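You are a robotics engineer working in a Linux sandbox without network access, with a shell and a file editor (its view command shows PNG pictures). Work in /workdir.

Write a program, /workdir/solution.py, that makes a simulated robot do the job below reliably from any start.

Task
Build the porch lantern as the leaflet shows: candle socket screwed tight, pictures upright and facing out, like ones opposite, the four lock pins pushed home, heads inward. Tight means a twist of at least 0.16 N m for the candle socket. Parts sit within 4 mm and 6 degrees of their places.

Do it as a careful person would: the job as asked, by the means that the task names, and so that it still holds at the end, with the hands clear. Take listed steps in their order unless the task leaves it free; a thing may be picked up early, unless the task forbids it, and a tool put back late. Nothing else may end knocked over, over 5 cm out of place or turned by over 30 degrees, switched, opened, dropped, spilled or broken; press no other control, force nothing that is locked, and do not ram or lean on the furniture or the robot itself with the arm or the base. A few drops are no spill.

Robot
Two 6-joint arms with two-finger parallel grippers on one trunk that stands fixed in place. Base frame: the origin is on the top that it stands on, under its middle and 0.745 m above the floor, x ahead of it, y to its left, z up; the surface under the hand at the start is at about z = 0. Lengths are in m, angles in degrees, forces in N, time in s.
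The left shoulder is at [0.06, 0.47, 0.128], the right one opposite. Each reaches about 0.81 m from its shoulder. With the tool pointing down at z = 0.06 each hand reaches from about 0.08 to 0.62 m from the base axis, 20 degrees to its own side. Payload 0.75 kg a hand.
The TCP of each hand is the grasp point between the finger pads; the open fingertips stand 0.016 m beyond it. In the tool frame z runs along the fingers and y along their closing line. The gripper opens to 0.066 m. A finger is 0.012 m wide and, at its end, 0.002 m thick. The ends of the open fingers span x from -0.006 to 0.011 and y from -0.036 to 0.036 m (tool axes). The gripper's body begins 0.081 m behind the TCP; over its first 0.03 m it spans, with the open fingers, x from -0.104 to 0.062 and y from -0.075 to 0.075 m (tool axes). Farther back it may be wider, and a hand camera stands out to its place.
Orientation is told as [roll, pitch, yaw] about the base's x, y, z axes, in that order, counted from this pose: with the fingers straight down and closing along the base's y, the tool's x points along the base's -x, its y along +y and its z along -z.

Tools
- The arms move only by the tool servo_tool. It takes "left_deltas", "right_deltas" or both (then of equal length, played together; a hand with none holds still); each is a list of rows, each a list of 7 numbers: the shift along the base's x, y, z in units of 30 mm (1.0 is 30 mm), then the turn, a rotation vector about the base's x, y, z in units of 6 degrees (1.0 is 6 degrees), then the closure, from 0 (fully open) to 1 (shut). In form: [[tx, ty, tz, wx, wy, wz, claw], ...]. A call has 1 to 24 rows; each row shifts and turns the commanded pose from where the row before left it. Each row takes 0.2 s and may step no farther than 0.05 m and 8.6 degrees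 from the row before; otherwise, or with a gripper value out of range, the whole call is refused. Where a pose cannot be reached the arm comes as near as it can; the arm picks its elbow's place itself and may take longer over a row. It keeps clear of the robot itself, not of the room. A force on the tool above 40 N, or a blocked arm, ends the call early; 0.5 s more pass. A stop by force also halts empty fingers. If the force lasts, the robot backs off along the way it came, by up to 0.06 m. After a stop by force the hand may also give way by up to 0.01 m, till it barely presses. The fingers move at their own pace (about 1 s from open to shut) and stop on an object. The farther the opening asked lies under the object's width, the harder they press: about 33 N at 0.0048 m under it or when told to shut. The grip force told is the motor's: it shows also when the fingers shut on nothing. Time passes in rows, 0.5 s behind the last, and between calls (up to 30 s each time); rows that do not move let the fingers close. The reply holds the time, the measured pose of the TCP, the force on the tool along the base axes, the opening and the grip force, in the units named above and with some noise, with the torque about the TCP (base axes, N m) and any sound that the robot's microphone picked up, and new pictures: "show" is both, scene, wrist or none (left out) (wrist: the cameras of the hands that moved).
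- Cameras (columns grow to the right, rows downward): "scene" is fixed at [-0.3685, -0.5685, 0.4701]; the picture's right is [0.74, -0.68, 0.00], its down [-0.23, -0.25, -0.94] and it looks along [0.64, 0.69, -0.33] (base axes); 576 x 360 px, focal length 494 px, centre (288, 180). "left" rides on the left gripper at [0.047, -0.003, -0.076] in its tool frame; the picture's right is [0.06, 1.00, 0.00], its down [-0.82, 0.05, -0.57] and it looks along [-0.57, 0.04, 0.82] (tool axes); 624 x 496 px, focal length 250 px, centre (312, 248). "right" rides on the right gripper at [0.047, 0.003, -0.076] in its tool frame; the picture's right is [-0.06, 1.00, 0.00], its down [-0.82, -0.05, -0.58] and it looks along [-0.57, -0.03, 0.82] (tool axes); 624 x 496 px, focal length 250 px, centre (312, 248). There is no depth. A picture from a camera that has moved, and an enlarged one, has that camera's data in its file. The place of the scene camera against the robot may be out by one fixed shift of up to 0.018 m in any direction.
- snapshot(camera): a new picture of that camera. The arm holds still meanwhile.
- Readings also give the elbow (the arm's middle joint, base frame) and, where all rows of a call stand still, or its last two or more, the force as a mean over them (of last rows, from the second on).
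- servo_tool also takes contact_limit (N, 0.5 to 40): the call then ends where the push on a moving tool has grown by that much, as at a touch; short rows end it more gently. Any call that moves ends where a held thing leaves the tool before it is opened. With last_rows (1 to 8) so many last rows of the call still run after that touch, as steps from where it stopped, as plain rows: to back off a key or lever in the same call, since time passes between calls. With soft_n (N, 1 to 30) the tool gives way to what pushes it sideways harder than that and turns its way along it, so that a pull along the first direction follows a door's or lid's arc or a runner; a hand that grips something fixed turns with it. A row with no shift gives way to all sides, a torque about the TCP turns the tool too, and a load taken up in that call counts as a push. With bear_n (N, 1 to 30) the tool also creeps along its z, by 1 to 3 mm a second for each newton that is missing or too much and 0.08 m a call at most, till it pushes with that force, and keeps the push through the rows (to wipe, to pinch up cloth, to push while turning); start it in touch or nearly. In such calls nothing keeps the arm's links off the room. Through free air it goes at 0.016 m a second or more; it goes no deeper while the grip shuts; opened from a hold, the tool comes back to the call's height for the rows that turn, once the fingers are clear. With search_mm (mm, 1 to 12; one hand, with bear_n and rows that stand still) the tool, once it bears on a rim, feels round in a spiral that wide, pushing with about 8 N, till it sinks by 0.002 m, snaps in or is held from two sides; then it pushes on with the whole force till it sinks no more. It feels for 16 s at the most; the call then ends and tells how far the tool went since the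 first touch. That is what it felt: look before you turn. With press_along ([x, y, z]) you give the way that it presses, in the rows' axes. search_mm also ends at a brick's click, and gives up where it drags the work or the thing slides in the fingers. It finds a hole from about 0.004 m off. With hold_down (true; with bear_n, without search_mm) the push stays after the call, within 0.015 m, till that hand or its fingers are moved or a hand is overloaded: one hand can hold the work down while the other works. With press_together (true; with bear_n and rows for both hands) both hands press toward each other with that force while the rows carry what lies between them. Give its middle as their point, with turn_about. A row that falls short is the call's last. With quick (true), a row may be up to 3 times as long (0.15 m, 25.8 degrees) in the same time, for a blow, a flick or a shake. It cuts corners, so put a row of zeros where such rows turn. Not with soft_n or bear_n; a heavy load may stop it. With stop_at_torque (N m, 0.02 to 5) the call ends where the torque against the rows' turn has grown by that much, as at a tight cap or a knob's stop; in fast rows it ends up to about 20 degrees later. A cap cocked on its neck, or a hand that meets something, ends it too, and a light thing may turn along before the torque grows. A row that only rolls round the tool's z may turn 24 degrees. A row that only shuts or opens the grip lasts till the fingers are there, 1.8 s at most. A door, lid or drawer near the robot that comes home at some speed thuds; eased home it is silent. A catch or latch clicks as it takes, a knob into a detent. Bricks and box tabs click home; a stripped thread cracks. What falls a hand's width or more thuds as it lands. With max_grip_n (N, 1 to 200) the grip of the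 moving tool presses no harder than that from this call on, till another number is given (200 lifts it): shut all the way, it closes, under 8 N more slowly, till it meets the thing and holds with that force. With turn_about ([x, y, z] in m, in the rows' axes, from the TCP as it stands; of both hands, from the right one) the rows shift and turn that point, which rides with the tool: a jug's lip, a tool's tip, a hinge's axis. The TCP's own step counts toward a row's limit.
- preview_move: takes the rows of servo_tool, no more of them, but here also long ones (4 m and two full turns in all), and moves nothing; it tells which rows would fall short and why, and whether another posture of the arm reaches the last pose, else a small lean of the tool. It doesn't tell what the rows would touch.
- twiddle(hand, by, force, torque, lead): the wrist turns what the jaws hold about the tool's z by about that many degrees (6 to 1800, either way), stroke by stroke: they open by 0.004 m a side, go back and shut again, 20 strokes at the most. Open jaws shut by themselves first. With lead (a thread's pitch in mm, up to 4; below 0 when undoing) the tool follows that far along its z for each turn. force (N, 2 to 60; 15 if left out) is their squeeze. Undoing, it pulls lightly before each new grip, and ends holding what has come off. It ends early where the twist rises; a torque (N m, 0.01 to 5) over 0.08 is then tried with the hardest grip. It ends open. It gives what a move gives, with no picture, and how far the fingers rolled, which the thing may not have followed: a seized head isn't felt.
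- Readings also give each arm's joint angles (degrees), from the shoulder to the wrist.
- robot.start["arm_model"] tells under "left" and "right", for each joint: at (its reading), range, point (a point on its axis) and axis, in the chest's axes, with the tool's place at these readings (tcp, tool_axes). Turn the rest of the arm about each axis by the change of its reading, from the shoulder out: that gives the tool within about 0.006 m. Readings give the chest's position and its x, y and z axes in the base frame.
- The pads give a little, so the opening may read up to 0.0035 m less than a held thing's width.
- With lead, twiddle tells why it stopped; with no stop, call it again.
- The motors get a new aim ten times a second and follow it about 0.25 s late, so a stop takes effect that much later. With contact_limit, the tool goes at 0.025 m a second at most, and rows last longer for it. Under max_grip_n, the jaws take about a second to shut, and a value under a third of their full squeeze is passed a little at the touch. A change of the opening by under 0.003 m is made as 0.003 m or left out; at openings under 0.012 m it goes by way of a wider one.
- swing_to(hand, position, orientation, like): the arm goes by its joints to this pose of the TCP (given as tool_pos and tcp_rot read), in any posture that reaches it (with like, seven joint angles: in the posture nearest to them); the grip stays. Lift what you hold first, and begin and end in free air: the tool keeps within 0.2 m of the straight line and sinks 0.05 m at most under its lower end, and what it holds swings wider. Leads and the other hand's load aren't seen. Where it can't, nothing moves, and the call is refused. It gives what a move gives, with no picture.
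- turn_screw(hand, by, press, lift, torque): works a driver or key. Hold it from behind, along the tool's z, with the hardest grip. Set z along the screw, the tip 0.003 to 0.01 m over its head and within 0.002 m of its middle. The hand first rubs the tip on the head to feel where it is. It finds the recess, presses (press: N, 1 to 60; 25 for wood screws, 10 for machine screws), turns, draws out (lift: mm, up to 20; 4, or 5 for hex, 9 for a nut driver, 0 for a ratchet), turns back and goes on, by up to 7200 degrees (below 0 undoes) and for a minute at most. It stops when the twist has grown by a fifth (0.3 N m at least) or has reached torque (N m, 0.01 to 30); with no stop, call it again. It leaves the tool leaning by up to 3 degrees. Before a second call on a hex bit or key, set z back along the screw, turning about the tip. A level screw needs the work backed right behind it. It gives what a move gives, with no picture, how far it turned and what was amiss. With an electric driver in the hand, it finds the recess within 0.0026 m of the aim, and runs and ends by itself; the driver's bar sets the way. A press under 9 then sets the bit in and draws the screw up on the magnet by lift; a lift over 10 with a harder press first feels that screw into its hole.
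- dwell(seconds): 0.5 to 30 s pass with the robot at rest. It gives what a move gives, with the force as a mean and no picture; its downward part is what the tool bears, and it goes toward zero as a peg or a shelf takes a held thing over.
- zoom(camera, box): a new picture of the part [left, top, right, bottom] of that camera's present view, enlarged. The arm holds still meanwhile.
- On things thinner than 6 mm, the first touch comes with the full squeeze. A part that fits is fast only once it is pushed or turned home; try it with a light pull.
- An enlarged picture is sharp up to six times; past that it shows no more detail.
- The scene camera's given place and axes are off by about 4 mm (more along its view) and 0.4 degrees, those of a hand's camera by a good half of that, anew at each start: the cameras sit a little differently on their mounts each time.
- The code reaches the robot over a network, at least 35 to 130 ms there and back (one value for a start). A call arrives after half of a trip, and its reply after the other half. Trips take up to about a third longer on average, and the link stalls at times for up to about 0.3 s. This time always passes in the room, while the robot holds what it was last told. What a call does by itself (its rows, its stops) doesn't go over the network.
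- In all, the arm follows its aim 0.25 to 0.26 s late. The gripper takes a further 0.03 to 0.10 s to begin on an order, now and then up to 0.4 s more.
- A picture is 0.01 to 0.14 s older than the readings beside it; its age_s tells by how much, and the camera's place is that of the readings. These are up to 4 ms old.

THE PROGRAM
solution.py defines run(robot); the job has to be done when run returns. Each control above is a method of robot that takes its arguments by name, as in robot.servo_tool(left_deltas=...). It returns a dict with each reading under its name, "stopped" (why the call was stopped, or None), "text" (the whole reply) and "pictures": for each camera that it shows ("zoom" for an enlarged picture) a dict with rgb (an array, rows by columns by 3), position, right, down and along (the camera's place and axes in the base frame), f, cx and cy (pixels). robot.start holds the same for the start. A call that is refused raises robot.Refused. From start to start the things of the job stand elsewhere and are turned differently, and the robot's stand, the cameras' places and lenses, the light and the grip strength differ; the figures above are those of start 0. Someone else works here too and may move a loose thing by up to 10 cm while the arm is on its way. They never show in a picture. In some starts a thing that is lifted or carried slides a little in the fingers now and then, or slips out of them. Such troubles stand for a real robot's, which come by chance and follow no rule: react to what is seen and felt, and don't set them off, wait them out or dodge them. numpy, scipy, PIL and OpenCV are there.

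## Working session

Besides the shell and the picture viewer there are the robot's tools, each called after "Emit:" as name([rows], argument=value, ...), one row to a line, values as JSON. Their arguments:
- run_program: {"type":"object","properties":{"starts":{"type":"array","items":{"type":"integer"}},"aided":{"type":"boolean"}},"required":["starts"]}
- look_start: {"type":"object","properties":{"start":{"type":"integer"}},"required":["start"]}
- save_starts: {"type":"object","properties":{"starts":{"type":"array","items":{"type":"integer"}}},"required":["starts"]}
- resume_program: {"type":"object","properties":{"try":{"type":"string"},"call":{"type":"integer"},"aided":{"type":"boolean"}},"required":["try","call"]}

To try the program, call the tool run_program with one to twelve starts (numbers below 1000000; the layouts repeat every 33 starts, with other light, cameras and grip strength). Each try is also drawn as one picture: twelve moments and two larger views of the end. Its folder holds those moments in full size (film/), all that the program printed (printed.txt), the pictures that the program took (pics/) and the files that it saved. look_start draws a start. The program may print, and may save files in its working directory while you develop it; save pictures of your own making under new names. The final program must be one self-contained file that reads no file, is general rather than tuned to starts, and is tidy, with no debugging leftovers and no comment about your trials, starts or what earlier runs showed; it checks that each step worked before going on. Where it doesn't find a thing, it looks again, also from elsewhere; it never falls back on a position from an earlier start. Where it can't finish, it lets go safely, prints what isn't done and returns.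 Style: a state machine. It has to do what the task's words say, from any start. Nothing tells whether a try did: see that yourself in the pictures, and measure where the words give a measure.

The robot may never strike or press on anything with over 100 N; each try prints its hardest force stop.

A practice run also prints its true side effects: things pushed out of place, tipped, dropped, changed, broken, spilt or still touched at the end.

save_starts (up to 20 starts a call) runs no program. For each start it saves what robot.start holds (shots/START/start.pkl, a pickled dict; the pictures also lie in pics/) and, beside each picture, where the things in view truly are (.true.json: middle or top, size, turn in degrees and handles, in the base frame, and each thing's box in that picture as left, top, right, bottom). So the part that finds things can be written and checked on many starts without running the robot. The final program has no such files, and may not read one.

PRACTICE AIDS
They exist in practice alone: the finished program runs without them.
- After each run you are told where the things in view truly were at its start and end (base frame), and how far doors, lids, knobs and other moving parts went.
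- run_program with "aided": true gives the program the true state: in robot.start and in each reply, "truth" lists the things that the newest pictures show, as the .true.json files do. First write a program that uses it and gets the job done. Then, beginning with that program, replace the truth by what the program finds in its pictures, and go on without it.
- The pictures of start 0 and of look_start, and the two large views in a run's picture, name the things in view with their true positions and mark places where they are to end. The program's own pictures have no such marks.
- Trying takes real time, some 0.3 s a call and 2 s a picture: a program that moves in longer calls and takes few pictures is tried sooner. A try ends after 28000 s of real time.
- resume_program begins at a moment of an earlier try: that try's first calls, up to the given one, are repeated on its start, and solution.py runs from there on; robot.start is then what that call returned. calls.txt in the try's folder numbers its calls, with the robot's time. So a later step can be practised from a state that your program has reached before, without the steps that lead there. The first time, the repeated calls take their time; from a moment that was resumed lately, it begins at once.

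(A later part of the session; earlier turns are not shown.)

```bash
cd /workdir; ls; wc -l src/*.py dev/*.py dev/*.sh; cat src/a_base.py src/b_shapes.py
```

```text
dev
pics
runs
shots
solution.py
src
start0
   165 src/a_base.py
   219 src/b_shapes.py
   191 src/c_vision.py
   196 src/d_world.py
   248 src/e_arm.py
   147 src/f_find.py
   137 src/g_plan.py
   211 src/h_eyes.py
   351 src/i_grips.py
   383 src/z_job.py
    20 dev/b1.py
    28 dev/c1.py
    30 dev/col.py
   139 dev/dbg.py
    44 dev/dims.py
    18 dev/e1.py
    34 dev/e2.py
    11 dev/e3.py
    22 dev/e4.py
    65 dev/e5.py
    17 dev/e6.py
     4 dev/ed.py
    37 dev/ex2.py
    72 dev/exlib.py
    14 dev/extra.py
    10 dev/extra_dims.py
    23 dev/fake.py
    57 dev/fit0.py
     8 dev/fr.py
    52 dev/geo.py
    37 dev/kin.py
    42 dev/lag.py
    25 dev/layouts.py
     4 dev/load.py
    15 dev/mont.py
    45 dev/plan.py
    33 dev/reach.py
     8 dev/rect.py
     4 dev/t.py
     6 dev/truth.py
    19 dev/vis0.py
     5 dev/build.sh
     4 dev/lg.sh
  3200 total
"""Builds the porch lantern with two arms.

The program keeps one estimate of both arms' calibration and of the pose of every part, and
improves it by fitting edge models of the parts to each picture. A state machine works through
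the leaflet; every state checks its result by sight and touch before the next one begins.
"""
import itertools

import cv2
import numpy as np
from scipy.sparse.csgraph import dijkstra
from scipy.spatial import ConvexHull
from scipy.spatial.transform import Rotation

MM = 0.001
DEG = np.pi / 180
UP = np.array([0.0, 0.0, 1.0])
TOOL_DOWN = np.diag([-1.0, 1.0, -1.0])
RANDOM = np.random.default_rng(0)
norm = np.linalg.norm


class StepFailed(Exception):
    """A step did not give the result that it was meant to give."""


# ---------------------------------------------------------------- poses

def rot_x(angle):
    c, s = np.cos(angle), np.sin(angle)
    return np.array([[1, 0, 0], [0, c, -s], [0, s, c]])


def rot_y(angle):
    c, s = np.cos(angle), np.sin(angle)
    return np.array([[c, 0, s], [0, 1, 0], [-s, 0, c]])


def rot_z(angle):
    c, s = np.cos(angle), np.sin(angle)
    return np.array([[c, -s, 0], [s, c, 0], [0, 0, 1]])


def turn(vector):
    """Rotation matrix of a rotation vector."""
    return cv2.Rodrigues(np.array(vector, float))[0]


def turn_vector(matrix):
    """Rotation vector of a rotation or a pose."""
    return Rotation.from_matrix(matrix[:3, :3]).as_rotvec()


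def pose(position=(0, 0, 0), rotation=None):
    result = np.eye(4)
    result[:3, 3] = position
    if rotation is not None:
        result[:3, :3] = rotation
    return result


def inverse(frame):
    return pose(-frame[:3, :3].T @ frame[:3, 3], frame[:3, :3].T)


def apply(frame, points):
    return np.asarray(points) @ frame[:3, :3].T + frame[:3, 3]


def raised(frame, height):
    return pose(UP * height) @ frame


def small_pose(step):
    """Pose of a six-vector: a shift and a rotation vector."""
    return pose(step[:3], turn(step[3:]))


def difference(start, end):
    """Six-vector that leads from one pose to another, in the axes of the first."""
    between = inverse(start) @ end
    return np.r_[between[:3, 3], turn_vector(between)]


def blend(start, end, share):
    return start @ small_pose(difference(start, end) * share)


def adjoint(frame):
    """Takes a small motion in a frame's own axes to the axes of its parent."""
    (x, y, z), rotation = frame[:3, 3], frame[:3, :3]
    result = np.zeros((6, 6))
    result[:3, :3] = result[3:, 3:] = rotation
    result[:3, 3:] = np.array([[0, -z, y], [z, 0, -x], [-y, x, 0]]) @ rotation
    return result


def spread(shift, angle):
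    """Covariance of a pose from its standard deviations in mm and degrees."""
    return np.diag(np.r_[np.ones(3) * shift * MM, np.ones(3) * angle * DEG] ** 2)


def yaw_of(frame):
    return np.arctan2(frame[1, 0], frame[0, 0])


def tilt_of(frame):
    return np.arccos(np.clip(frame[2, 2], -1, 1))


def tool_rotation(heading, lean, spin=0.0):
    """Tool that points down, leaned towards a heading and spun about its own axis."""
    return rot_z(heading) @ rot_y(-lean) @ TOOL_DOWN @ rot_z(spin)


# ---------------------------------------------------------------- arm kinematics

UPPER_ARM = np.array([0.06, 0.0, 0.3])
UPPER, CRANK = norm(UPPER_ARM), np.arctan2(UPPER_ARM[0], UPPER_ARM[2])
FOREARM = 0.3
HAND = 0.1997
STRETCH = 0.601
JOINT_LOW = np.array([-150, -100, 14, -168, 9, -168]) * DEG
JOINT_HIGH = np.array([150, 68, 152, 168, 125, 168]) * DEG
JOINT_STOPS = np.array([[-172, -103, 13, -174, 3, -174], [172, 69.8, 156, 174, 125.8, 174]]) * DEG


def links(joints):
    """Poses of the upper arm, the forearm and the tool, seen from the shoulder."""
    upper = rot_z(joints[0]) @ rot_y(joints[1])
    fore = upper @ rot_y(joints[2])
    hand = fore @ rot_z(joints[3]) @ rot_y(joints[4]) @ rot_z(joints[5])
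    elbow = upper @ UPPER_ARM
    tool = elbow + fore[:, 2] * FOREARM + hand[:, 2] * HAND
    return pose(rotation=upper), pose(elbow, fore), pose(tool, hand)


def forward(joints):
    return links(joints)[2]


def joint_twists(joints):
    """The tool's motion about the shoulder for a unit turn of each joint."""
    upper, fore, tool = links(joints)
    wrist = tool[:3, 3] - HAND * tool[:3, 2]
    points = np.array([upper[:3, 3], upper[:3, 3], fore[:3, 3], wrist, wrist, wrist])
    axes = np.array([UP, upper[:3, 1], upper[:3, 1], fore[:3, 2],
                     fore[:3, :3] @ rot_z(joints[3])[:, 1], tool[:3, 2]])
    return np.vstack([np.cross(points, axes).T, axes.T])


def solve_joints(tools):
    """Joint angles for tool poses seen from the shoulder; beyond reach the arm is stretched."""
    x, y, z = np.moveaxis(tools[..., :3, 3] - HAND * tools[..., :3, 2], -1, 0)
    cosine = (x * x + y * y + z * z - UPPER ** 2 - FOREARM ** 2) / (2 * UPPER * FOREARM)
    bend, waist = np.arccos(np.minimum(cosine, 1)), np.arctan2(y, x)
    slope = np.arctan2(np.hypot(x, y), z) - np.arctan2(FOREARM * np.sin(bend), UPPER + FOREARM * np.cos(bend))
    first, second, third = np.moveaxis(tools[..., :3, :3], (-2, -1), (0, 1))
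    ahead, left = np.cos(waist) * first + np.sin(waist) * second, np.cos(waist) * second - np.sin(waist) * first
    c, s = np.cos(slope + bend), np.sin(slope + bend)
    down, outward = c * ahead - s * third, s * ahead + c * third
    return np.stack([waist, slope - CRANK, bend + CRANK, np.arctan2(left[2], down[2]),
                     np.arctan2(np.hypot(left[2], down[2]), outward[2]), np.arctan2(outward[1], -outward[0])], -1)


# ---------------------------------------------------------------- shapes (lengths in mm)

def rectangle(half_x, half_y, z, x=0.0, y=0.0):
    return np.array([(x + a * half_x, y + b * half_y, z)
                     for a, b in ((-1, -1), (1, -1), (1, 1), (-1, 1))], float)


def circle(radius, z, corners=32):
    angles = np.arange(corners) * 2 * np.pi / corners
    return np.c_[radius * np.cos(angles), radius * np.sin(angles), np.full(corners, z)]


def box(half_x, half_y, low, high, x=0.0, y=0.0):
    return np.r_[rectangle(half_x, half_y, low, x, y), rectangle(half_x, half_y, high, x, y)]


def drum(radius, low, high):
    return np.r_[circle(radius, low, 12), circle(radius, high, 12)]


def outline(corners):
    return list(zip(corners, np.roll(corners, -1, axis=0)))


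def uprights(corners):
    return list(zip(*np.split(corners, 2)))


def wires(corners):
    low, high = np.split(corners, 2)
    return outline(low) + outline(high) + uprights(corners)


def along(edges, spacing):
    """Points spread over line segments, with the index of the segment of each."""
    counts = np.maximum(np.round(spacing), 1).astype(int)
    index = np.repeat(np.arange(len(edges)), counts)
    share = (np.arange(len(index)) - (np.cumsum(counts) - counts)[index] + 0.5) / counts[index]
    return edges[index, 0] + (edges[index, 1] - edges[index, 0]) * share[:, None], index


class Shape:
    """Convex solids for collisions and sight lines, and the edges that show in a picture.

    A solid is given by its corners, a tube by its radius and the heights of its ends.
    """

    def __init__(self, solids, edges=(), tubes=(), symmetry=1, grain=6):
        self.symmetry = symmetry
        self.edges = np.array(edges, float).reshape(-1, 2, 3) * MM
        self.tubes = np.array(tubes, float).reshape(-1, 3) * MM
        self.corners = np.vstack(solids) * MM
        self.centre = (self.corners.min(0) + self.corners.max(0)) / 2
        self.half = self.corners.max(0) - self.centre
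        self.radius = norm(self.corners - self.centre, axis=1).max()
        hulls = [ConvexHull(np.array(solid) * MM) for solid in solids]
        planes = [np.unique(hull.equations.round(7), axis=0) for hull in hulls]
        most = max(len(faces) for faces in planes)
        self.planes = np.array([np.resize(faces, (most, 4)) for faces in planes])
        sides = np.vstack([hull.points[hull.simplices[:, pair]]
                           for hull in hulls for pair in ([0, 1], [1, 2], [0, 2])])
        points, _ = along(sides, norm(sides[:, 1] - sides[:, 0], axis=1) / (grain * MM / 2))
        faces = [np.array([(a, b, 1 - a - b) for a in shares for b in shares if a + b < 1]) @ triangle
                 for hull in hulls for triangle in hull.points[hull.simplices]
                 for shares in [np.arange(0.1, 1, min(0.02 / np.ptp(triangle, axis=0).max(), 1))]]
        points = np.vstack([self.corners, points, *faces])
        _, first = np.unique(np.round(points / (grain * MM)), axis=0, return_index=True)
        self.skin = points[np.union1d(first, np.arange(len(self.corners)))]

    def distance(self, points):
        """Lower bound of each point's distance from the shape; negative inside."""
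        return (self.planes[..., :3] @ points.T + self.planes[..., 3:]).max(1).min(0)

    def blocks(self, points, eye, margin):
        """Which of the points the shape, grown by a margin, hides from an eye."""
        start = self.planes[..., :3] @ points.T + self.planes[..., 3:] - margin
        slope = self.planes[..., :3] @ (eye - points).T
        crossing = -start / np.where(np.abs(slope) < 1e-12, 1e-12, slope)
        enter = np.where(slope < 0, crossing, 0).max(1).clip(0)
        leave = np.where(slope >= 0, crossing, 1).min(1).clip(None, 1)
        return (leave > enter).any(0)

    def contours(self, eye):
        """The edges, with the outlines of the tubes as an eye sees them."""
        lines = [self.edges]
        for radius, low, high in self.tubes:
            half = np.arccos(min(radius / max(np.hypot(eye[0], eye[1]), 1e-6), 1))
            for angle in np.arctan2(eye[1], eye[0]) + np.array([-half, half]):
                x, y = radius * np.cos(angle), radius * np.sin(angle)
                lines.append([[(x, y, low), (x, y, high)]])
        return np.concatenate(lines)


PITCH = 60
BASE_TOP = 34
STUD_TOP = 42
POST_FOOT = 22
POST_BODY = 140
POST_TOP = 171
FRAME_THICKNESS = 12
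PANEL_HALF_WIDTH = 53
PANEL_HEIGHT = 139
SOCKET_HEIGHT = 30
SOCKET_FLOOR = 15
POST_PLACES = rectangle(32.5, 32.5, 31)
RACK_SLOTS = (-66, -22, 22, 66)
RACK_FLOOR = 8
CORNERS = ((-PITCH, -PITCH), (PITCH, -PITCH), (PITCH, PITCH), (-PITCH, PITCH))


def base_shape(half=80, low=10.5, mortise=6.9, stud=4):
    plate = box(half, half, low, BASE_TOP)
    edges = wires(plate) + outline(circle(stud - 1, STUD_TOP, 12))
    for x, y in CORNERS:
        edges += outline(rectangle(mortise, mortise, BASE_TOP, x, y))
    return Shape([plate, box(half - 6, half - 6, 0, low), drum(stud, BASE_TOP, STUD_TOP)], edges,
                 [(stud, BASE_TOP, STUD_TOP - 1)], 4)


def post_shape(half=10.85, body=POST_BODY, top=POST_TOP, foot=POST_FOOT, tenon=6, groove=3.3,
               bevel=1.5, hole=3, hole_low=12, hole_high=19):
    """Origin at the lower shoulder; grooves on the +x and +y faces, pin hole along x."""
    shaft = box(half, half, 0, body)
    head, heel = box(tenon, tenon, body, top - 2), box(tenon, tenon, 2 - foot, 0)
    edges = wires(shaft) + uprights(head) + uprights(heel)
    edges += outline(rectangle(tenon - bevel, tenon - bevel, top))
    edges += outline(rectangle(tenon - bevel, tenon - bevel, -foot))
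    for side in (-1, 1):
        edges += [((half, side * groove, 0), (half, side * groove, body)),
                  ((side * groove, half, 0), (side * groove, half, body))]
        window = rectangle((hole_high - hole_low) / 2, hole, side * tenon,
                           body + (hole_low + hole_high) / 2)
        edges += outline(window[:, ::-1])
    tips = [np.r_[block, rectangle(tenon - bevel, tenon - bevel, z)]
            for block, z in ((head, top), (heel, -foot))]
    return Shape([shaft] + tips, edges, grain=5)


def panel_shape(half=PANEL_HALF_WIDTH, thick=2.5, height=PANEL_HEIGHT, stile=8.9, rail=9.7):
    """Origin in the middle of the lower edge; the picture faces -y."""
    slab = box(half, thick, 0, height)
    window = rectangle(half - stile, height / 2 - rail, -thick, y=height / 2)
    return Shape([slab], wires(slab) + outline(window[:, [0, 2, 1]]))


def frame_shape(half=76, thick=FRAME_THICKNESS, hole=6.6, window=46, bar=12, bow=22, top=44):
    """Origin in the middle of the underside; the handle runs along x."""
    edges = wires(box(half, half, 0, thick))
    for x, y in CORNERS:
        edges += outline(rectangle(hole, hole, thick, x, y))
    for side in (-1, 1):
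        edges += outline(rectangle(window, (window - bar) / 2, thick, y=side * (window + bar) / 2))
    handle = [box(bow + 3, 3, top - 6, top)] + [box(3, 3, thick, top, x) for x in (-bow, bow)]
    rim, middle = (half - window) / 2, (half + window) / 2
    bars = [box(half, bar, 0, thick)] + [box(half, rim, 0, thick, y=y) for y in (-middle, middle)]
    bars += [box(rim, half, 0, thick, x) for x in (-middle, middle)]
    return Shape(bars + handle, edges, symmetry=2)


def socket_shape(radius=21, lip=19, bore=17.75, sunk=28.8, neck=12.2, low=13):
    edges = outline(circle(radius, SOCKET_HEIGHT)) + outline(circle(lip, SOCKET_HEIGHT))
    edges += outline(circle(bore, sunk)) + outline(circle(radius, low)) + outline(circle(neck, 0, 24))
    return Shape([drum(radius, low, sunk), drum(neck, 0, low)], edges,
                 [(radius, low, SOCKET_HEIGHT), (neck, 0, low)], 0)


def candle_shape(radius=17, low=1.5, high=51.5, rim=15.9, top=53):
    edges = outline(circle(radius, low)) + outline(circle(rim, top))
    body = np.r_[drum(radius, low, high), circle(rim, top, 12), circle(rim, 0, 12)]
    return Shape([body, drum(3.5, top, 73)], edges, [(radius, low, high)], 0)


def pin_shape(back=13.8, half=5.9, height=15.9, shank=2.7, high=6, taper=22, tip=1.6, tip_low=1,
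              tip_high=4.2):
    """Origin on the ground under the front of the head; the tip points along +x."""
    head = box(back / 2, half, 0, height, -back / 2)
    stem = box(taper / 2, shank, 0, high, taper / 2)
    point = np.array([(26, -tip, tip_low), (26, tip, tip_low), (26, -tip, tip_high), (26, tip, tip_high)])
    edges = wires(head) + [stem[pair] for pair in ([0, 1], [3, 2], [4, 5], [7, 6])]
    edges += list(zip(stem[[1, 2, 5, 6]], point)) + outline(point[[0, 1, 3, 2]])
    return Shape([head, np.r_[stem, point]], edges, grain=4)


def holder_shape(half_x, half_y, height, symmetry, holes):
    block = box(half_x, half_y, 0, height)
    return Shape([block], wires(block) + [edge for hole in holes for edge in outline(hole)],
                 symmetry=symmetry, grain=8)


def on_leaflet(across, up):
    """Points of the leaflet, which leans back from the middle of its lower edge."""
    return np.array([(v * np.sin(30.5 * DEG), u, v * np.cos(30.5 * DEG)) for v in up for u in across])


def leaflet_shape(half=212, height=306):
    sheet = on_leaflet((-half, half), (0, height))
    return Shape([np.r_[sheet, sheet + (4, 0, 0)]], outline(sheet[[0, 1, 3, 2]]), grain=20)


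BASE, POST, PANEL, FRAME = base_shape(), post_shape(), panel_shape(), frame_shape()
SOCKET, CANDLE, PIN, LEAFLET = socket_shape(), candle_shape(), pin_shape(), leaflet_shape()
POST_HOLDER = holder_shape(56, 56, 31, 4, [rectangle(6.6, 6.6, 31, x, y) for x, y, _ in POST_PLACES])
PANEL_HOLDER = holder_shape(62, 82, 26, 2, [rectangle(54, 3.1, 26, y=y) for y in RACK_SLOTS])

FINGER = Shape([np.r_[rectangle(6, 1, 16, 2.5, 1), rectangle(29, 12, -45, 2.5, 15),
                      rectangle(29, 12.5, -58, 2.5, 16), rectangle(22, 12, -78, 2.5, 16)]], grain=5)
PALM = Shape([box(30, 76, -108, -77), box(30, 24, -140, -84, -87), box(22, 14, -96, -70, 44),
              box(50, 30, -135, -85, -15), drum(55, -178, -130), drum(42, -235, -178)], grain=12)
FOREARM_LINK = Shape([box(28, 32, -30, 300)], grain=20)
UPPER_LINK = Shape([np.r_[box(30, 40, -30, 300), box(30, 40, 270, 330, 60)]], grain=25)
PEDESTAL = Shape([drum(75, -128, -45), drum(55, -45, 30)], grain=15)
TRUNK = Shape([drum(50, 0, 40), drum(30, 0, 700)], grain=20)


def finger_poses(opening):
    """The two fingers in the tool's frame; one is the mirror image of the other."""
    return [pose((0, side * opening / 2, 0), np.diag([1.0, side, 1.0])) for side in (1, -1)]
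```

```bash
cd /workdir; cat src/z_job.py
```

```text
# ---------------------------------------------------------------- the job

TIGHT = 0.29
MOST_FAILURES = 12
PLAYS = {SOCKET: spread([0.3, 0.3, 1.5], 0.5), CANDLE: spread([0.5, 0.5, 2], [0.7, 0.7, 5]),
         POST: spread(0.3, [0.5, 0.5, 1.5]), PANEL: spread(0.6, 0.5), FRAME: spread(0.8, 0.4),
         PIN: spread([2, 0.4, 0.4], 3)}


class Job:
    """The state machine. Each state is a method that returns the next state."""

    def __init__(self, robot):
        self.world = World()
        self.link = Link(robot, self.world)
        self.left, self.right = (Arm(self.world, self.link, name) for name in ('left', 'right'))
        self.eyes = Eyes(self.world, self.link)
        add = self.world.add
        self.base, self.frame = add('base', BASE), add('frame', FRAME)
        self.socket, self.candle = add('socket', SOCKET), add('candle', CANDLE)
        self.holder, self.rack = add('post holder', POST_HOLDER), add('panel holder', PANEL_HOLDER)
        self.leaflet = add('leaflet', LEAFLET)
        self.posts = [add('post', POST) for _ in range(4)]
        self.panels = [add('panel', PANEL) for _ in range(4)]
        self.pins = [add('pin', PIN) for _ in range(4)]
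        self.post_seats = [post_seat(self.base, corner) for corner in range(4)]
        self.panel_seats, self.frame_seats, self.pin_seats = [], [], []
        self.state, self.move, self.failures = 'calibrate', None, 0
        self.setbacks, self.strokes = 0, 0

    def run(self):
        while self.state:
            try:
                self.state = getattr(self, self.state)()
            except StepFailed as failure:
                print(f'{self.state}: {failure}')
                self.failures += 1
                self.setbacks += 1
                self.state = 'recover' if self.failures < MOST_FAILURES else None

    def recover(self):
        if self.move and self.move.arm.held:
            self.move.body.loosen(self.move.body.slack / 9)
        return 'choose'

    def other(self, arm):
        return self.right if arm is self.left else self.left

    def park(self, arm):
        joints = np.array([-25 * arm.side, -42, 108, 0, 80, 0]) * DEG
        if norm(joints - arm.joints) > 0.1:
            travel(arm, joints)

    def calibrate(self):
        """Finds the base and learns from it how the arms truly stand."""
        self.world.floor, self.world.area[1, 0] = 0.215, 0.52
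        for arm in self.world.arms:
            arm.anchor()
            arm.glide(raised(arm.pose(), max(0.29 - arm.pose()[2, 3], 0.01)), 0.02)
        self.park(self.right)
        for _ in range(8):
            if not self.base.known:
                self.eyes.scan(self.left, [self.base], np.array([0.34, 0.08, 0]))
        album = self.eyes.calibrate(self.left, self.base, 6)
        self.park(self.left)
        album += self.eyes.calibrate(self.right, self.base, 6)
        self.eyes.recalibrate(self.base, album)
        return 'survey'

    def survey(self):
        """Looks over the table till every part is found."""
        self.eyes.times_seen[:] = 0
        wanted = [self.leaflet, self.holder, *self.panels, self.frame, self.socket, self.candle, *self.pins]
        for arm in [self.right] * 3 + [self.left] * 4 + ([self.right] * 2 + [self.left] * 2) * 3:
            if all(body.known for body in wanted):
                break
            self.park(self.other(arm))
            self.eyes.scan(arm, wanted)
            self.fill_holders()
        self.world.floor, self.world.area = 0.0, WORK_AREA
        return 'choose'

    def fill_holders(self):
        """A found holder tells where its posts are, and the panels where their holder is."""
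        if self.holder.known and not self.posts[0].known:
            for post, place in zip(self.posts, POST_PLACES):
                post.put(self.holder, self.holder.pose() @ pose(place * MM), IN_HOLDER)
                post.sunk = POST_FOOT * MM
        if all(panel.known for panel in self.panels) and not self.rack.known:
            rails = np.array([apply(panel.pose(), UP * PANEL_HEIGHT * MM) for panel in self.panels])
            across = np.linalg.svd(rails[:, :2] - rails[:, :2].mean(0))[2][0]
            normals = np.array([panel.pose()[:2, 1] for panel in self.panels])
            normal = np.sign(normals @ across) @ normals * np.sign(across @ rails[0, :2])
            where = pose(rails.mean(0) * (1, 1, 0), rot_z(np.arctan2(-normal[0], normal[1])))
            self.rack.put(None, where, spread([7, 5, 0.3], [0.1, 0.1, 2.5]), SHOVED)
            for panel, slot, rail in zip(self.panels, RACK_SLOTS, sorted(apply(inverse(where), rails)[:, 1] / MM)):
                lean = np.clip((slot - rail) / PANEL_HEIGHT, -3 * DEG, 3 * DEG)
                panel.put(self.rack, where @ pose(np.array([0, slot, RACK_FLOOR]) * MM, rot_x(lean)), IN_RACK)
                panel.sunk = 18 * MM

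    def next_step(self):
        """The parts and the seats of the first step of the leaflet that is not done."""
        steps = [(lambda: [self.socket], lambda: socket_seats(self.base)),
                 (lambda: [self.candle], lambda: candle_seats(self.socket)),
                 (lambda: self.posts, lambda: self.post_seats),
                 (lambda: self.panels_of('maple'), lambda: self.panel_seats[::2]),
                 (lambda: self.panels_of('pine'), lambda: self.panel_seats[1::2]),
                 (lambda: [self.frame], lambda: self.frame_seats),
                 (lambda: self.pins, lambda: self.pin_seats)]
        for parts, seats in steps:
            bodies = [body for body in parts() if not body.seat]
            if bodies:
                return bodies, [seat for seat in seats() if not seat.body]
        return [], []

    def panels_of(self, kind):
        return [panel for panel in self.panels if panel.kind in (kind, None)]

    def choose(self):
        """Settles which part comes next, and with which hand and grip."""
        bodies, seats = self.next_step()
        started = [body for body in (self.socket, *self.pins) if body.seat and not body.fast]
        held = [arm.held for arm in self.world.arms if arm.held]
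        if started and started[0].shape is PIN:
            self.move = pinch_move(self.world, started[0], self.noise())
        elif started:
            self.move = Planner(self.world, started, socket_seats(self.base), self.noise()).best()[1]
        elif not bodies:
            return None
        elif bodies[0].shape is POST and not all(post.votes.any() for post in bodies):
            return 'study_posts'
        elif bodies[0].shape is PANEL and not (self.panel_seats and all(panel.kind for panel in bodies)):
            return 'study_panels'
        else:
            self.move = Planner(self.world, held or bodies, seats, self.noise()).best()[1]
        if not self.move:
            raise StepFailed(f'no grip brings the {(started or bodies)[0].name} to its place')
        return 'carry' if held else 'approach'

    def noise(self):
        return min(0.5 * self.setbacks, 2)

    def nearest_arm(self, body):
        return min(self.world.arms, key=lambda arm: norm(arm.nominal[:3, 3] - body.middle()))

    def study_posts(self):
        """Looks at the posts' heads from three sides for their grooves and holes."""
        posts, arm, lines = [post for post in self.posts if not post.seat], self.nearest_arm(self.holder), []
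        self.park(self.other(arm))
        for _ in range(3):
            heads = np.vstack([apply(post.pose(), box(12, 12, 110, POST_TOP) * MM) for post in posts])
            self.eyes.aim(arm, heads, posts, (0.16, 0.26), lines, steep=0.65)
            self.eyes.look(arm.camera, [self.holder], heads)
            for post in posts:
                self.eyes.orient(post)
            lines.append(self.eyes.line_of_sight(arm.camera, heads))
        return 'choose'

    def study_panels(self):
        """Reads the panels' pictures, and settles their sides by the way the frame is best put on."""
        for attempt in range(10):
            unread = [panel for panel in self.panels if not panel.kind]
            if not unread:
                break
            panel = max(unread, key=lambda body: norm(body.middle()[:2]))
            facing = np.sign(panel.pose()[:3, 1] @ panel.middle()) * (-1 if attempt % 3 == 2 else 1)
            motif, arm = apply(panel.pose(), MOTIF[::7] * (1, facing, 1)), self.nearest_arm(panel)
            self.park(self.other(arm))
            self.eyes.aim(arm, motif, distances=(0.2, 0.32), steep=0.85)
            self.eyes.look(arm.camera, [self.rack, *unread])
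            for panel in unread:
                self.eyes.identify(panel)
        if sorted(str(panel.kind) for panel in self.panels) != ['maple', 'maple', 'pine', 'pine']:
            raise StepFailed('the pictures on the panels were not made out')
        posts = [seat.body for seat in self.post_seats]
        quarter = min((0, 1), key=lambda first: Planner(
            self.world, [self.frame], [frame_seat(self.base, posts, first + half) for half in (0, 2)]).best()[0])
        self.frame_seats = [frame_seat(self.base, posts, quarter + half) for half in (0, 2)]
        self.panel_seats = [panel_seat(self.base, posts, (quarter + side) % 4) for side in range(4)]
        self.pin_seats = [pin_seat(post) for post in posts]
        return 'choose'

    def approach(self):
        """Brings the open hand to the part, and looks at it twice on the way."""
        body, arm, grip = self.move.body, self.move.arm, self.move.grip
        if self.other(arm).held is not body:
            self.park(self.other(arm))
        arm.set_opening(min(grip.width + SPARE, WIDEST))
        for back in (70 * MM, STANDOFF):
            before = body.pose()
            joints = arm.joints_for(before @ grip.pose @ pose(-UP * back))
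            if back > STANDOFF and Room(arm).clearance(joints) < 10 * MM:
                continue
            travel(arm, joints)
            if body not in self.eyes.look(arm.camera, [body], margin=0.025):
                raise StepFailed(f'the {body.name} is not where it was')
            if body.shape is POST and self.eyes.orient(body) or norm(difference(before, body.pose())[:3]) > 12 * MM:
                return 'choose'
        return 'pinch' if body.shape is PIN and body.seat else 'grasp'

    def reach_in(self):
        """Moves the open fingers round the part."""
        arm, goal = self.move.arm, self.move.body.pose() @ self.move.grip.pose
        if arm.advance(goal, apply(goal, [PINCH]), goal[:3, 2], 3.5 * MM, patience=12 * MM) > 3 * MM:
            arm.shift(-goal[:3, 2] * STANDOFF)
            raise StepFailed(f'the fingers did not get round the {self.move.body.name}')

    def back_off(self, arm, opening):
        """Opens the fingers and draws the hand back."""
        arm.set_opening(min(opening, WIDEST))
        arm.held = None
        arm.shift(-arm.pose()[:3, 2] * STANDOFF, 6 * MM)

    def grasp(self):
        """Closes the fingers on the part and takes it from where it is."""
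        body, arm, grip = self.move.body, self.move.arm, self.move.grip
        self.reach_in()
        arm.set_opening(0)
        if abs(arm.opening + 1.2 * MM - grip.width) > 2.2 * MM:
            self.back_off(arm, grip.width + SPARE)
            raise StepFailed(f'the fingers did not close on the {body.name}')
        take_in_hand(body, arm, grip)
        giver = self.other(arm)
        if body.seat:
            return 'screw'
        if giver.held:
            self.back_off(giver, giver.grip.width + SPARE)
            self.park(giver)
            self.eyes.look(arm.camera, [body])
            return 'choose'
        self.eyes.look(arm.camera, [body])
        arm.shift((body.pose()[:3, 2] if body.sunk else UP) * (body.sunk + HOVER))
        body.sunk = 0.0
        body.loosen(body.slack / 16)
        self.eyes.look(arm.camera, [body])
        return 'carry'

    def pinch(self):
        """Squeezes a pin home between its head and the far side of the tenon."""
        pin, arm, grip = self.move.body, self.move.arm, self.move.grip
        self.reach_in()
        arm.close_along(grip.width + 2 * MM, PINCHED, pin.seat.heading() * (grip.width - PINCHED) / 2)
        arm.set_opening(0)
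        out = arm.opening + 1.2 * MM - PINCHED
        pin.fast = abs(out) < 1.5 * MM
        if out > -1.5 * MM:
            pin.put(pin.seat.parent, pin.seat.home() @ pose((-max(out, 0), 0, 0)), spread(0.5, 2))
        self.back_off(arm, arm.opening + SPARE)
        if not pin.fast:
            raise StepFailed('the pin did not go home')
        return 'verify'

    def tool_goal(self, gap):
        """The tool's pose that brings the held part to a gap before its first touch."""
        return self.move.seat.path(gap) @ inverse(self.move.body.local)

    def carry(self):
        """Takes the part to just before its seat, or to where the other hand is to take it."""
        body, arm, seat = self.move.body, self.move.arm, self.move.seat
        travel(arm, arm.joints_for((seat.home() if self.move.then else seat.waiting()) @ inverse(body.local)))
        body.loosen(body.slack / 36)
        if not self.move.then:
            return 'align'
        for camera in (arm.camera, self.eyes.scene):
            self.eyes.look(camera, [body])
        self.move = self.move.then
        return 'approach'

    def sight(self, cameras):
        """Measures the held part against its mates, as a whole and where they are to meet."""
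        body, seat = self.move.body, self.move.seat
        pairs = np.stack([apply(body.pose(), seat.keys), seat.targets()], axis=1)
        for camera in cameras:
            self.eyes.look(camera, [body, *seat.mates], np.vstack([body.corners(), *pairs]), 0.02)
            for pair in pairs:
                if norm(seat.doubt(body)) > 0.4 * seat.play:
                    self.eyes.look(camera, [body, *seat.mates], pair, 0.02)

    def align(self):
        """Lines the part up with its seat, by its own hand's camera and from the side."""
        body, arm, seat = self.move.body, self.move.arm, self.move.seat
        if not seat.mates:
            return 'insert'
        self.sight([arm.camera, self.eyes.scene])
        for _ in range(2):
            doubt, observer = seat.doubt(body), self.other(arm)
            if norm(doubt) > 0.55 * seat.play:
                points = np.vstack([apply(body.pose(), seat.keys), seat.targets()])
                points = np.vstack([points + offset for offset in box(8, 8, -4, 12) * MM])
                future = arm.solids(arm.joints_for(self.tool_goal(self.move.short - seat.depth)))
                self.eyes.aim(observer, points, unlike=[doubt / norm(doubt)], extra=future, steep=0.4)
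                self.sight([observer.camera])
        return 'insert'

    def feed(self, gap, step, way=None, **options):
        """Moves the held part along its seat's way to a gap; gives what is left of that way."""
        goal, seat = self.tool_goal(gap), self.move.seat
        keys = apply(goal @ self.move.body.local, seat.keys if seat.mates else [(0, 0, 0)])
        return self.move.arm.advance(goal, keys, seat.heading() if way is None else way, step, **options)

    def insert(self):
        """Brings the part into its seat, and feels whether it goes in."""
        body, arm, seat = self.move.body, self.move.arm, self.move.seat
        if seat.mates:
            if body.shape is PIN:
                self.feed(HOVER / 2, 2 * MM, -UP)
            else:
                if seat.lead_in:
                    self.feed(seat.lead_in - 5 * MM, 2.5 * MM)
                self.feed(10 * MM, 3 * MM)
            self.sight([arm.camera])
            reach = min(seat.depth - self.move.short, 7 * MM)
            left = self.feed(-reach, 1.8 * MM, steer_to=reach - 3 * MM)
            seat.doubt(body)
            if left > reach - 3.5 * MM:
                arm.relax()
                arm.shift(-seat.heading() * 14 * MM, 3 * MM)
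                raise StepFailed(f'the {body.name} did not go in')
        if body.shape is SOCKET and seat.parent:
            body.seat, seat.body = seat, body
            return 'screw'
        beyond = 0.0 if self.move.short else 4 * MM if seat.parent else 1.5 * MM
        self.feed(self.move.short - seat.depth - beyond, 5 * MM, steer_to=np.inf, patience=8 * MM)
        return 'release'

    def screw(self):
        """Turns the socket by one stroke, and presses on it so that the base does not turn along."""
        arm = self.move.arm
        self.strokes += 1
        arm.relax()
        arm.push(-UP * 9 * MM)
        end = arm.joints[5] + Room(arm, [self.base]).free_roll(1, self.move.grip.width + SPARE)
        if arm.roll(end - arm.joints[5], 5 * DEG, stop_at_torque=0.1):
            arm.relax()
            arm.push(-UP * 9 * MM)
            while arm.joints[5] < end and not self.socket.fast:
                arm.roll(2 * DEG, 1.1 * DEG)
                self.socket.fast = arm.twist() > TIGHT
        self.base.loosen(spread([1, 1, 0], [0, 0, 2]))
        return 'release' if self.socket.fast else 'regrip'

    def regrip(self):
        """Lets go of the socket and turns the hand back for the next stroke."""
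        arm, grip = self.move.arm, self.move.grip
        if self.strokes > 12:
            raise StepFailed('the socket does not come tight')
        self.let_go(grip.width + SPARE)
        arm.roll(Room(arm, [self.base]).free_roll(-1, grip.width + SPARE), 8 * DEG)
        self.eyes.look(arm.camera, [self.socket, self.base])
        spin = yaw_of(inverse(self.socket.pose()) @ arm.pose() @ inverse(grip.pose))
        self.socket.put(self.base, self.socket.pose() @ pose(rotation=rot_z(spin)), PLAYS[SOCKET])
        return 'grasp'

    def let_go(self, opening):
        """Leaves the part in its seat."""
        body, arm, seat = self.move.body, self.move.arm, self.move.seat
        where = body.pose()
        arm.relax()
        if seat.parent:
            if body.shape is SOCKET:
                where = seat.home() @ pose(UP * np.clip(where[2, 3] - seat.home()[2, 3], 0, 4 * MM))
            body.put(seat.parent, where if body.shape in (PIN, SOCKET) else seat.home(), PLAYS[body.shape])
            body.seat, seat.body = seat, body
            self.base.loosen(spread([1, 1, 0.05], [0.05, 0.05, 0.6]))
        else:
            body.put(None, pose(where[:3, 3] * (1, 1, 0), rot_z(yaw_of(where))), spread([1.5, 1.5, 0.3], [0.2, 0.2, 2]), SHOVED)
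        self.back_off(arm, opening)

    def release(self):
        self.let_go(self.move.grip.width + 8 * MM)
        return 'verify'

    def verify(self):
        """Checks that the part sits where it should."""
        body, arm = self.move.body, self.move.arm
        self.eyes.look(arm.camera, [body, self.base])
        self.eyes.look(self.eyes.scene, [body, self.base])
        self.setbacks = 0
        return 'choose'


def run(robot):
    Job(robot).run()
```

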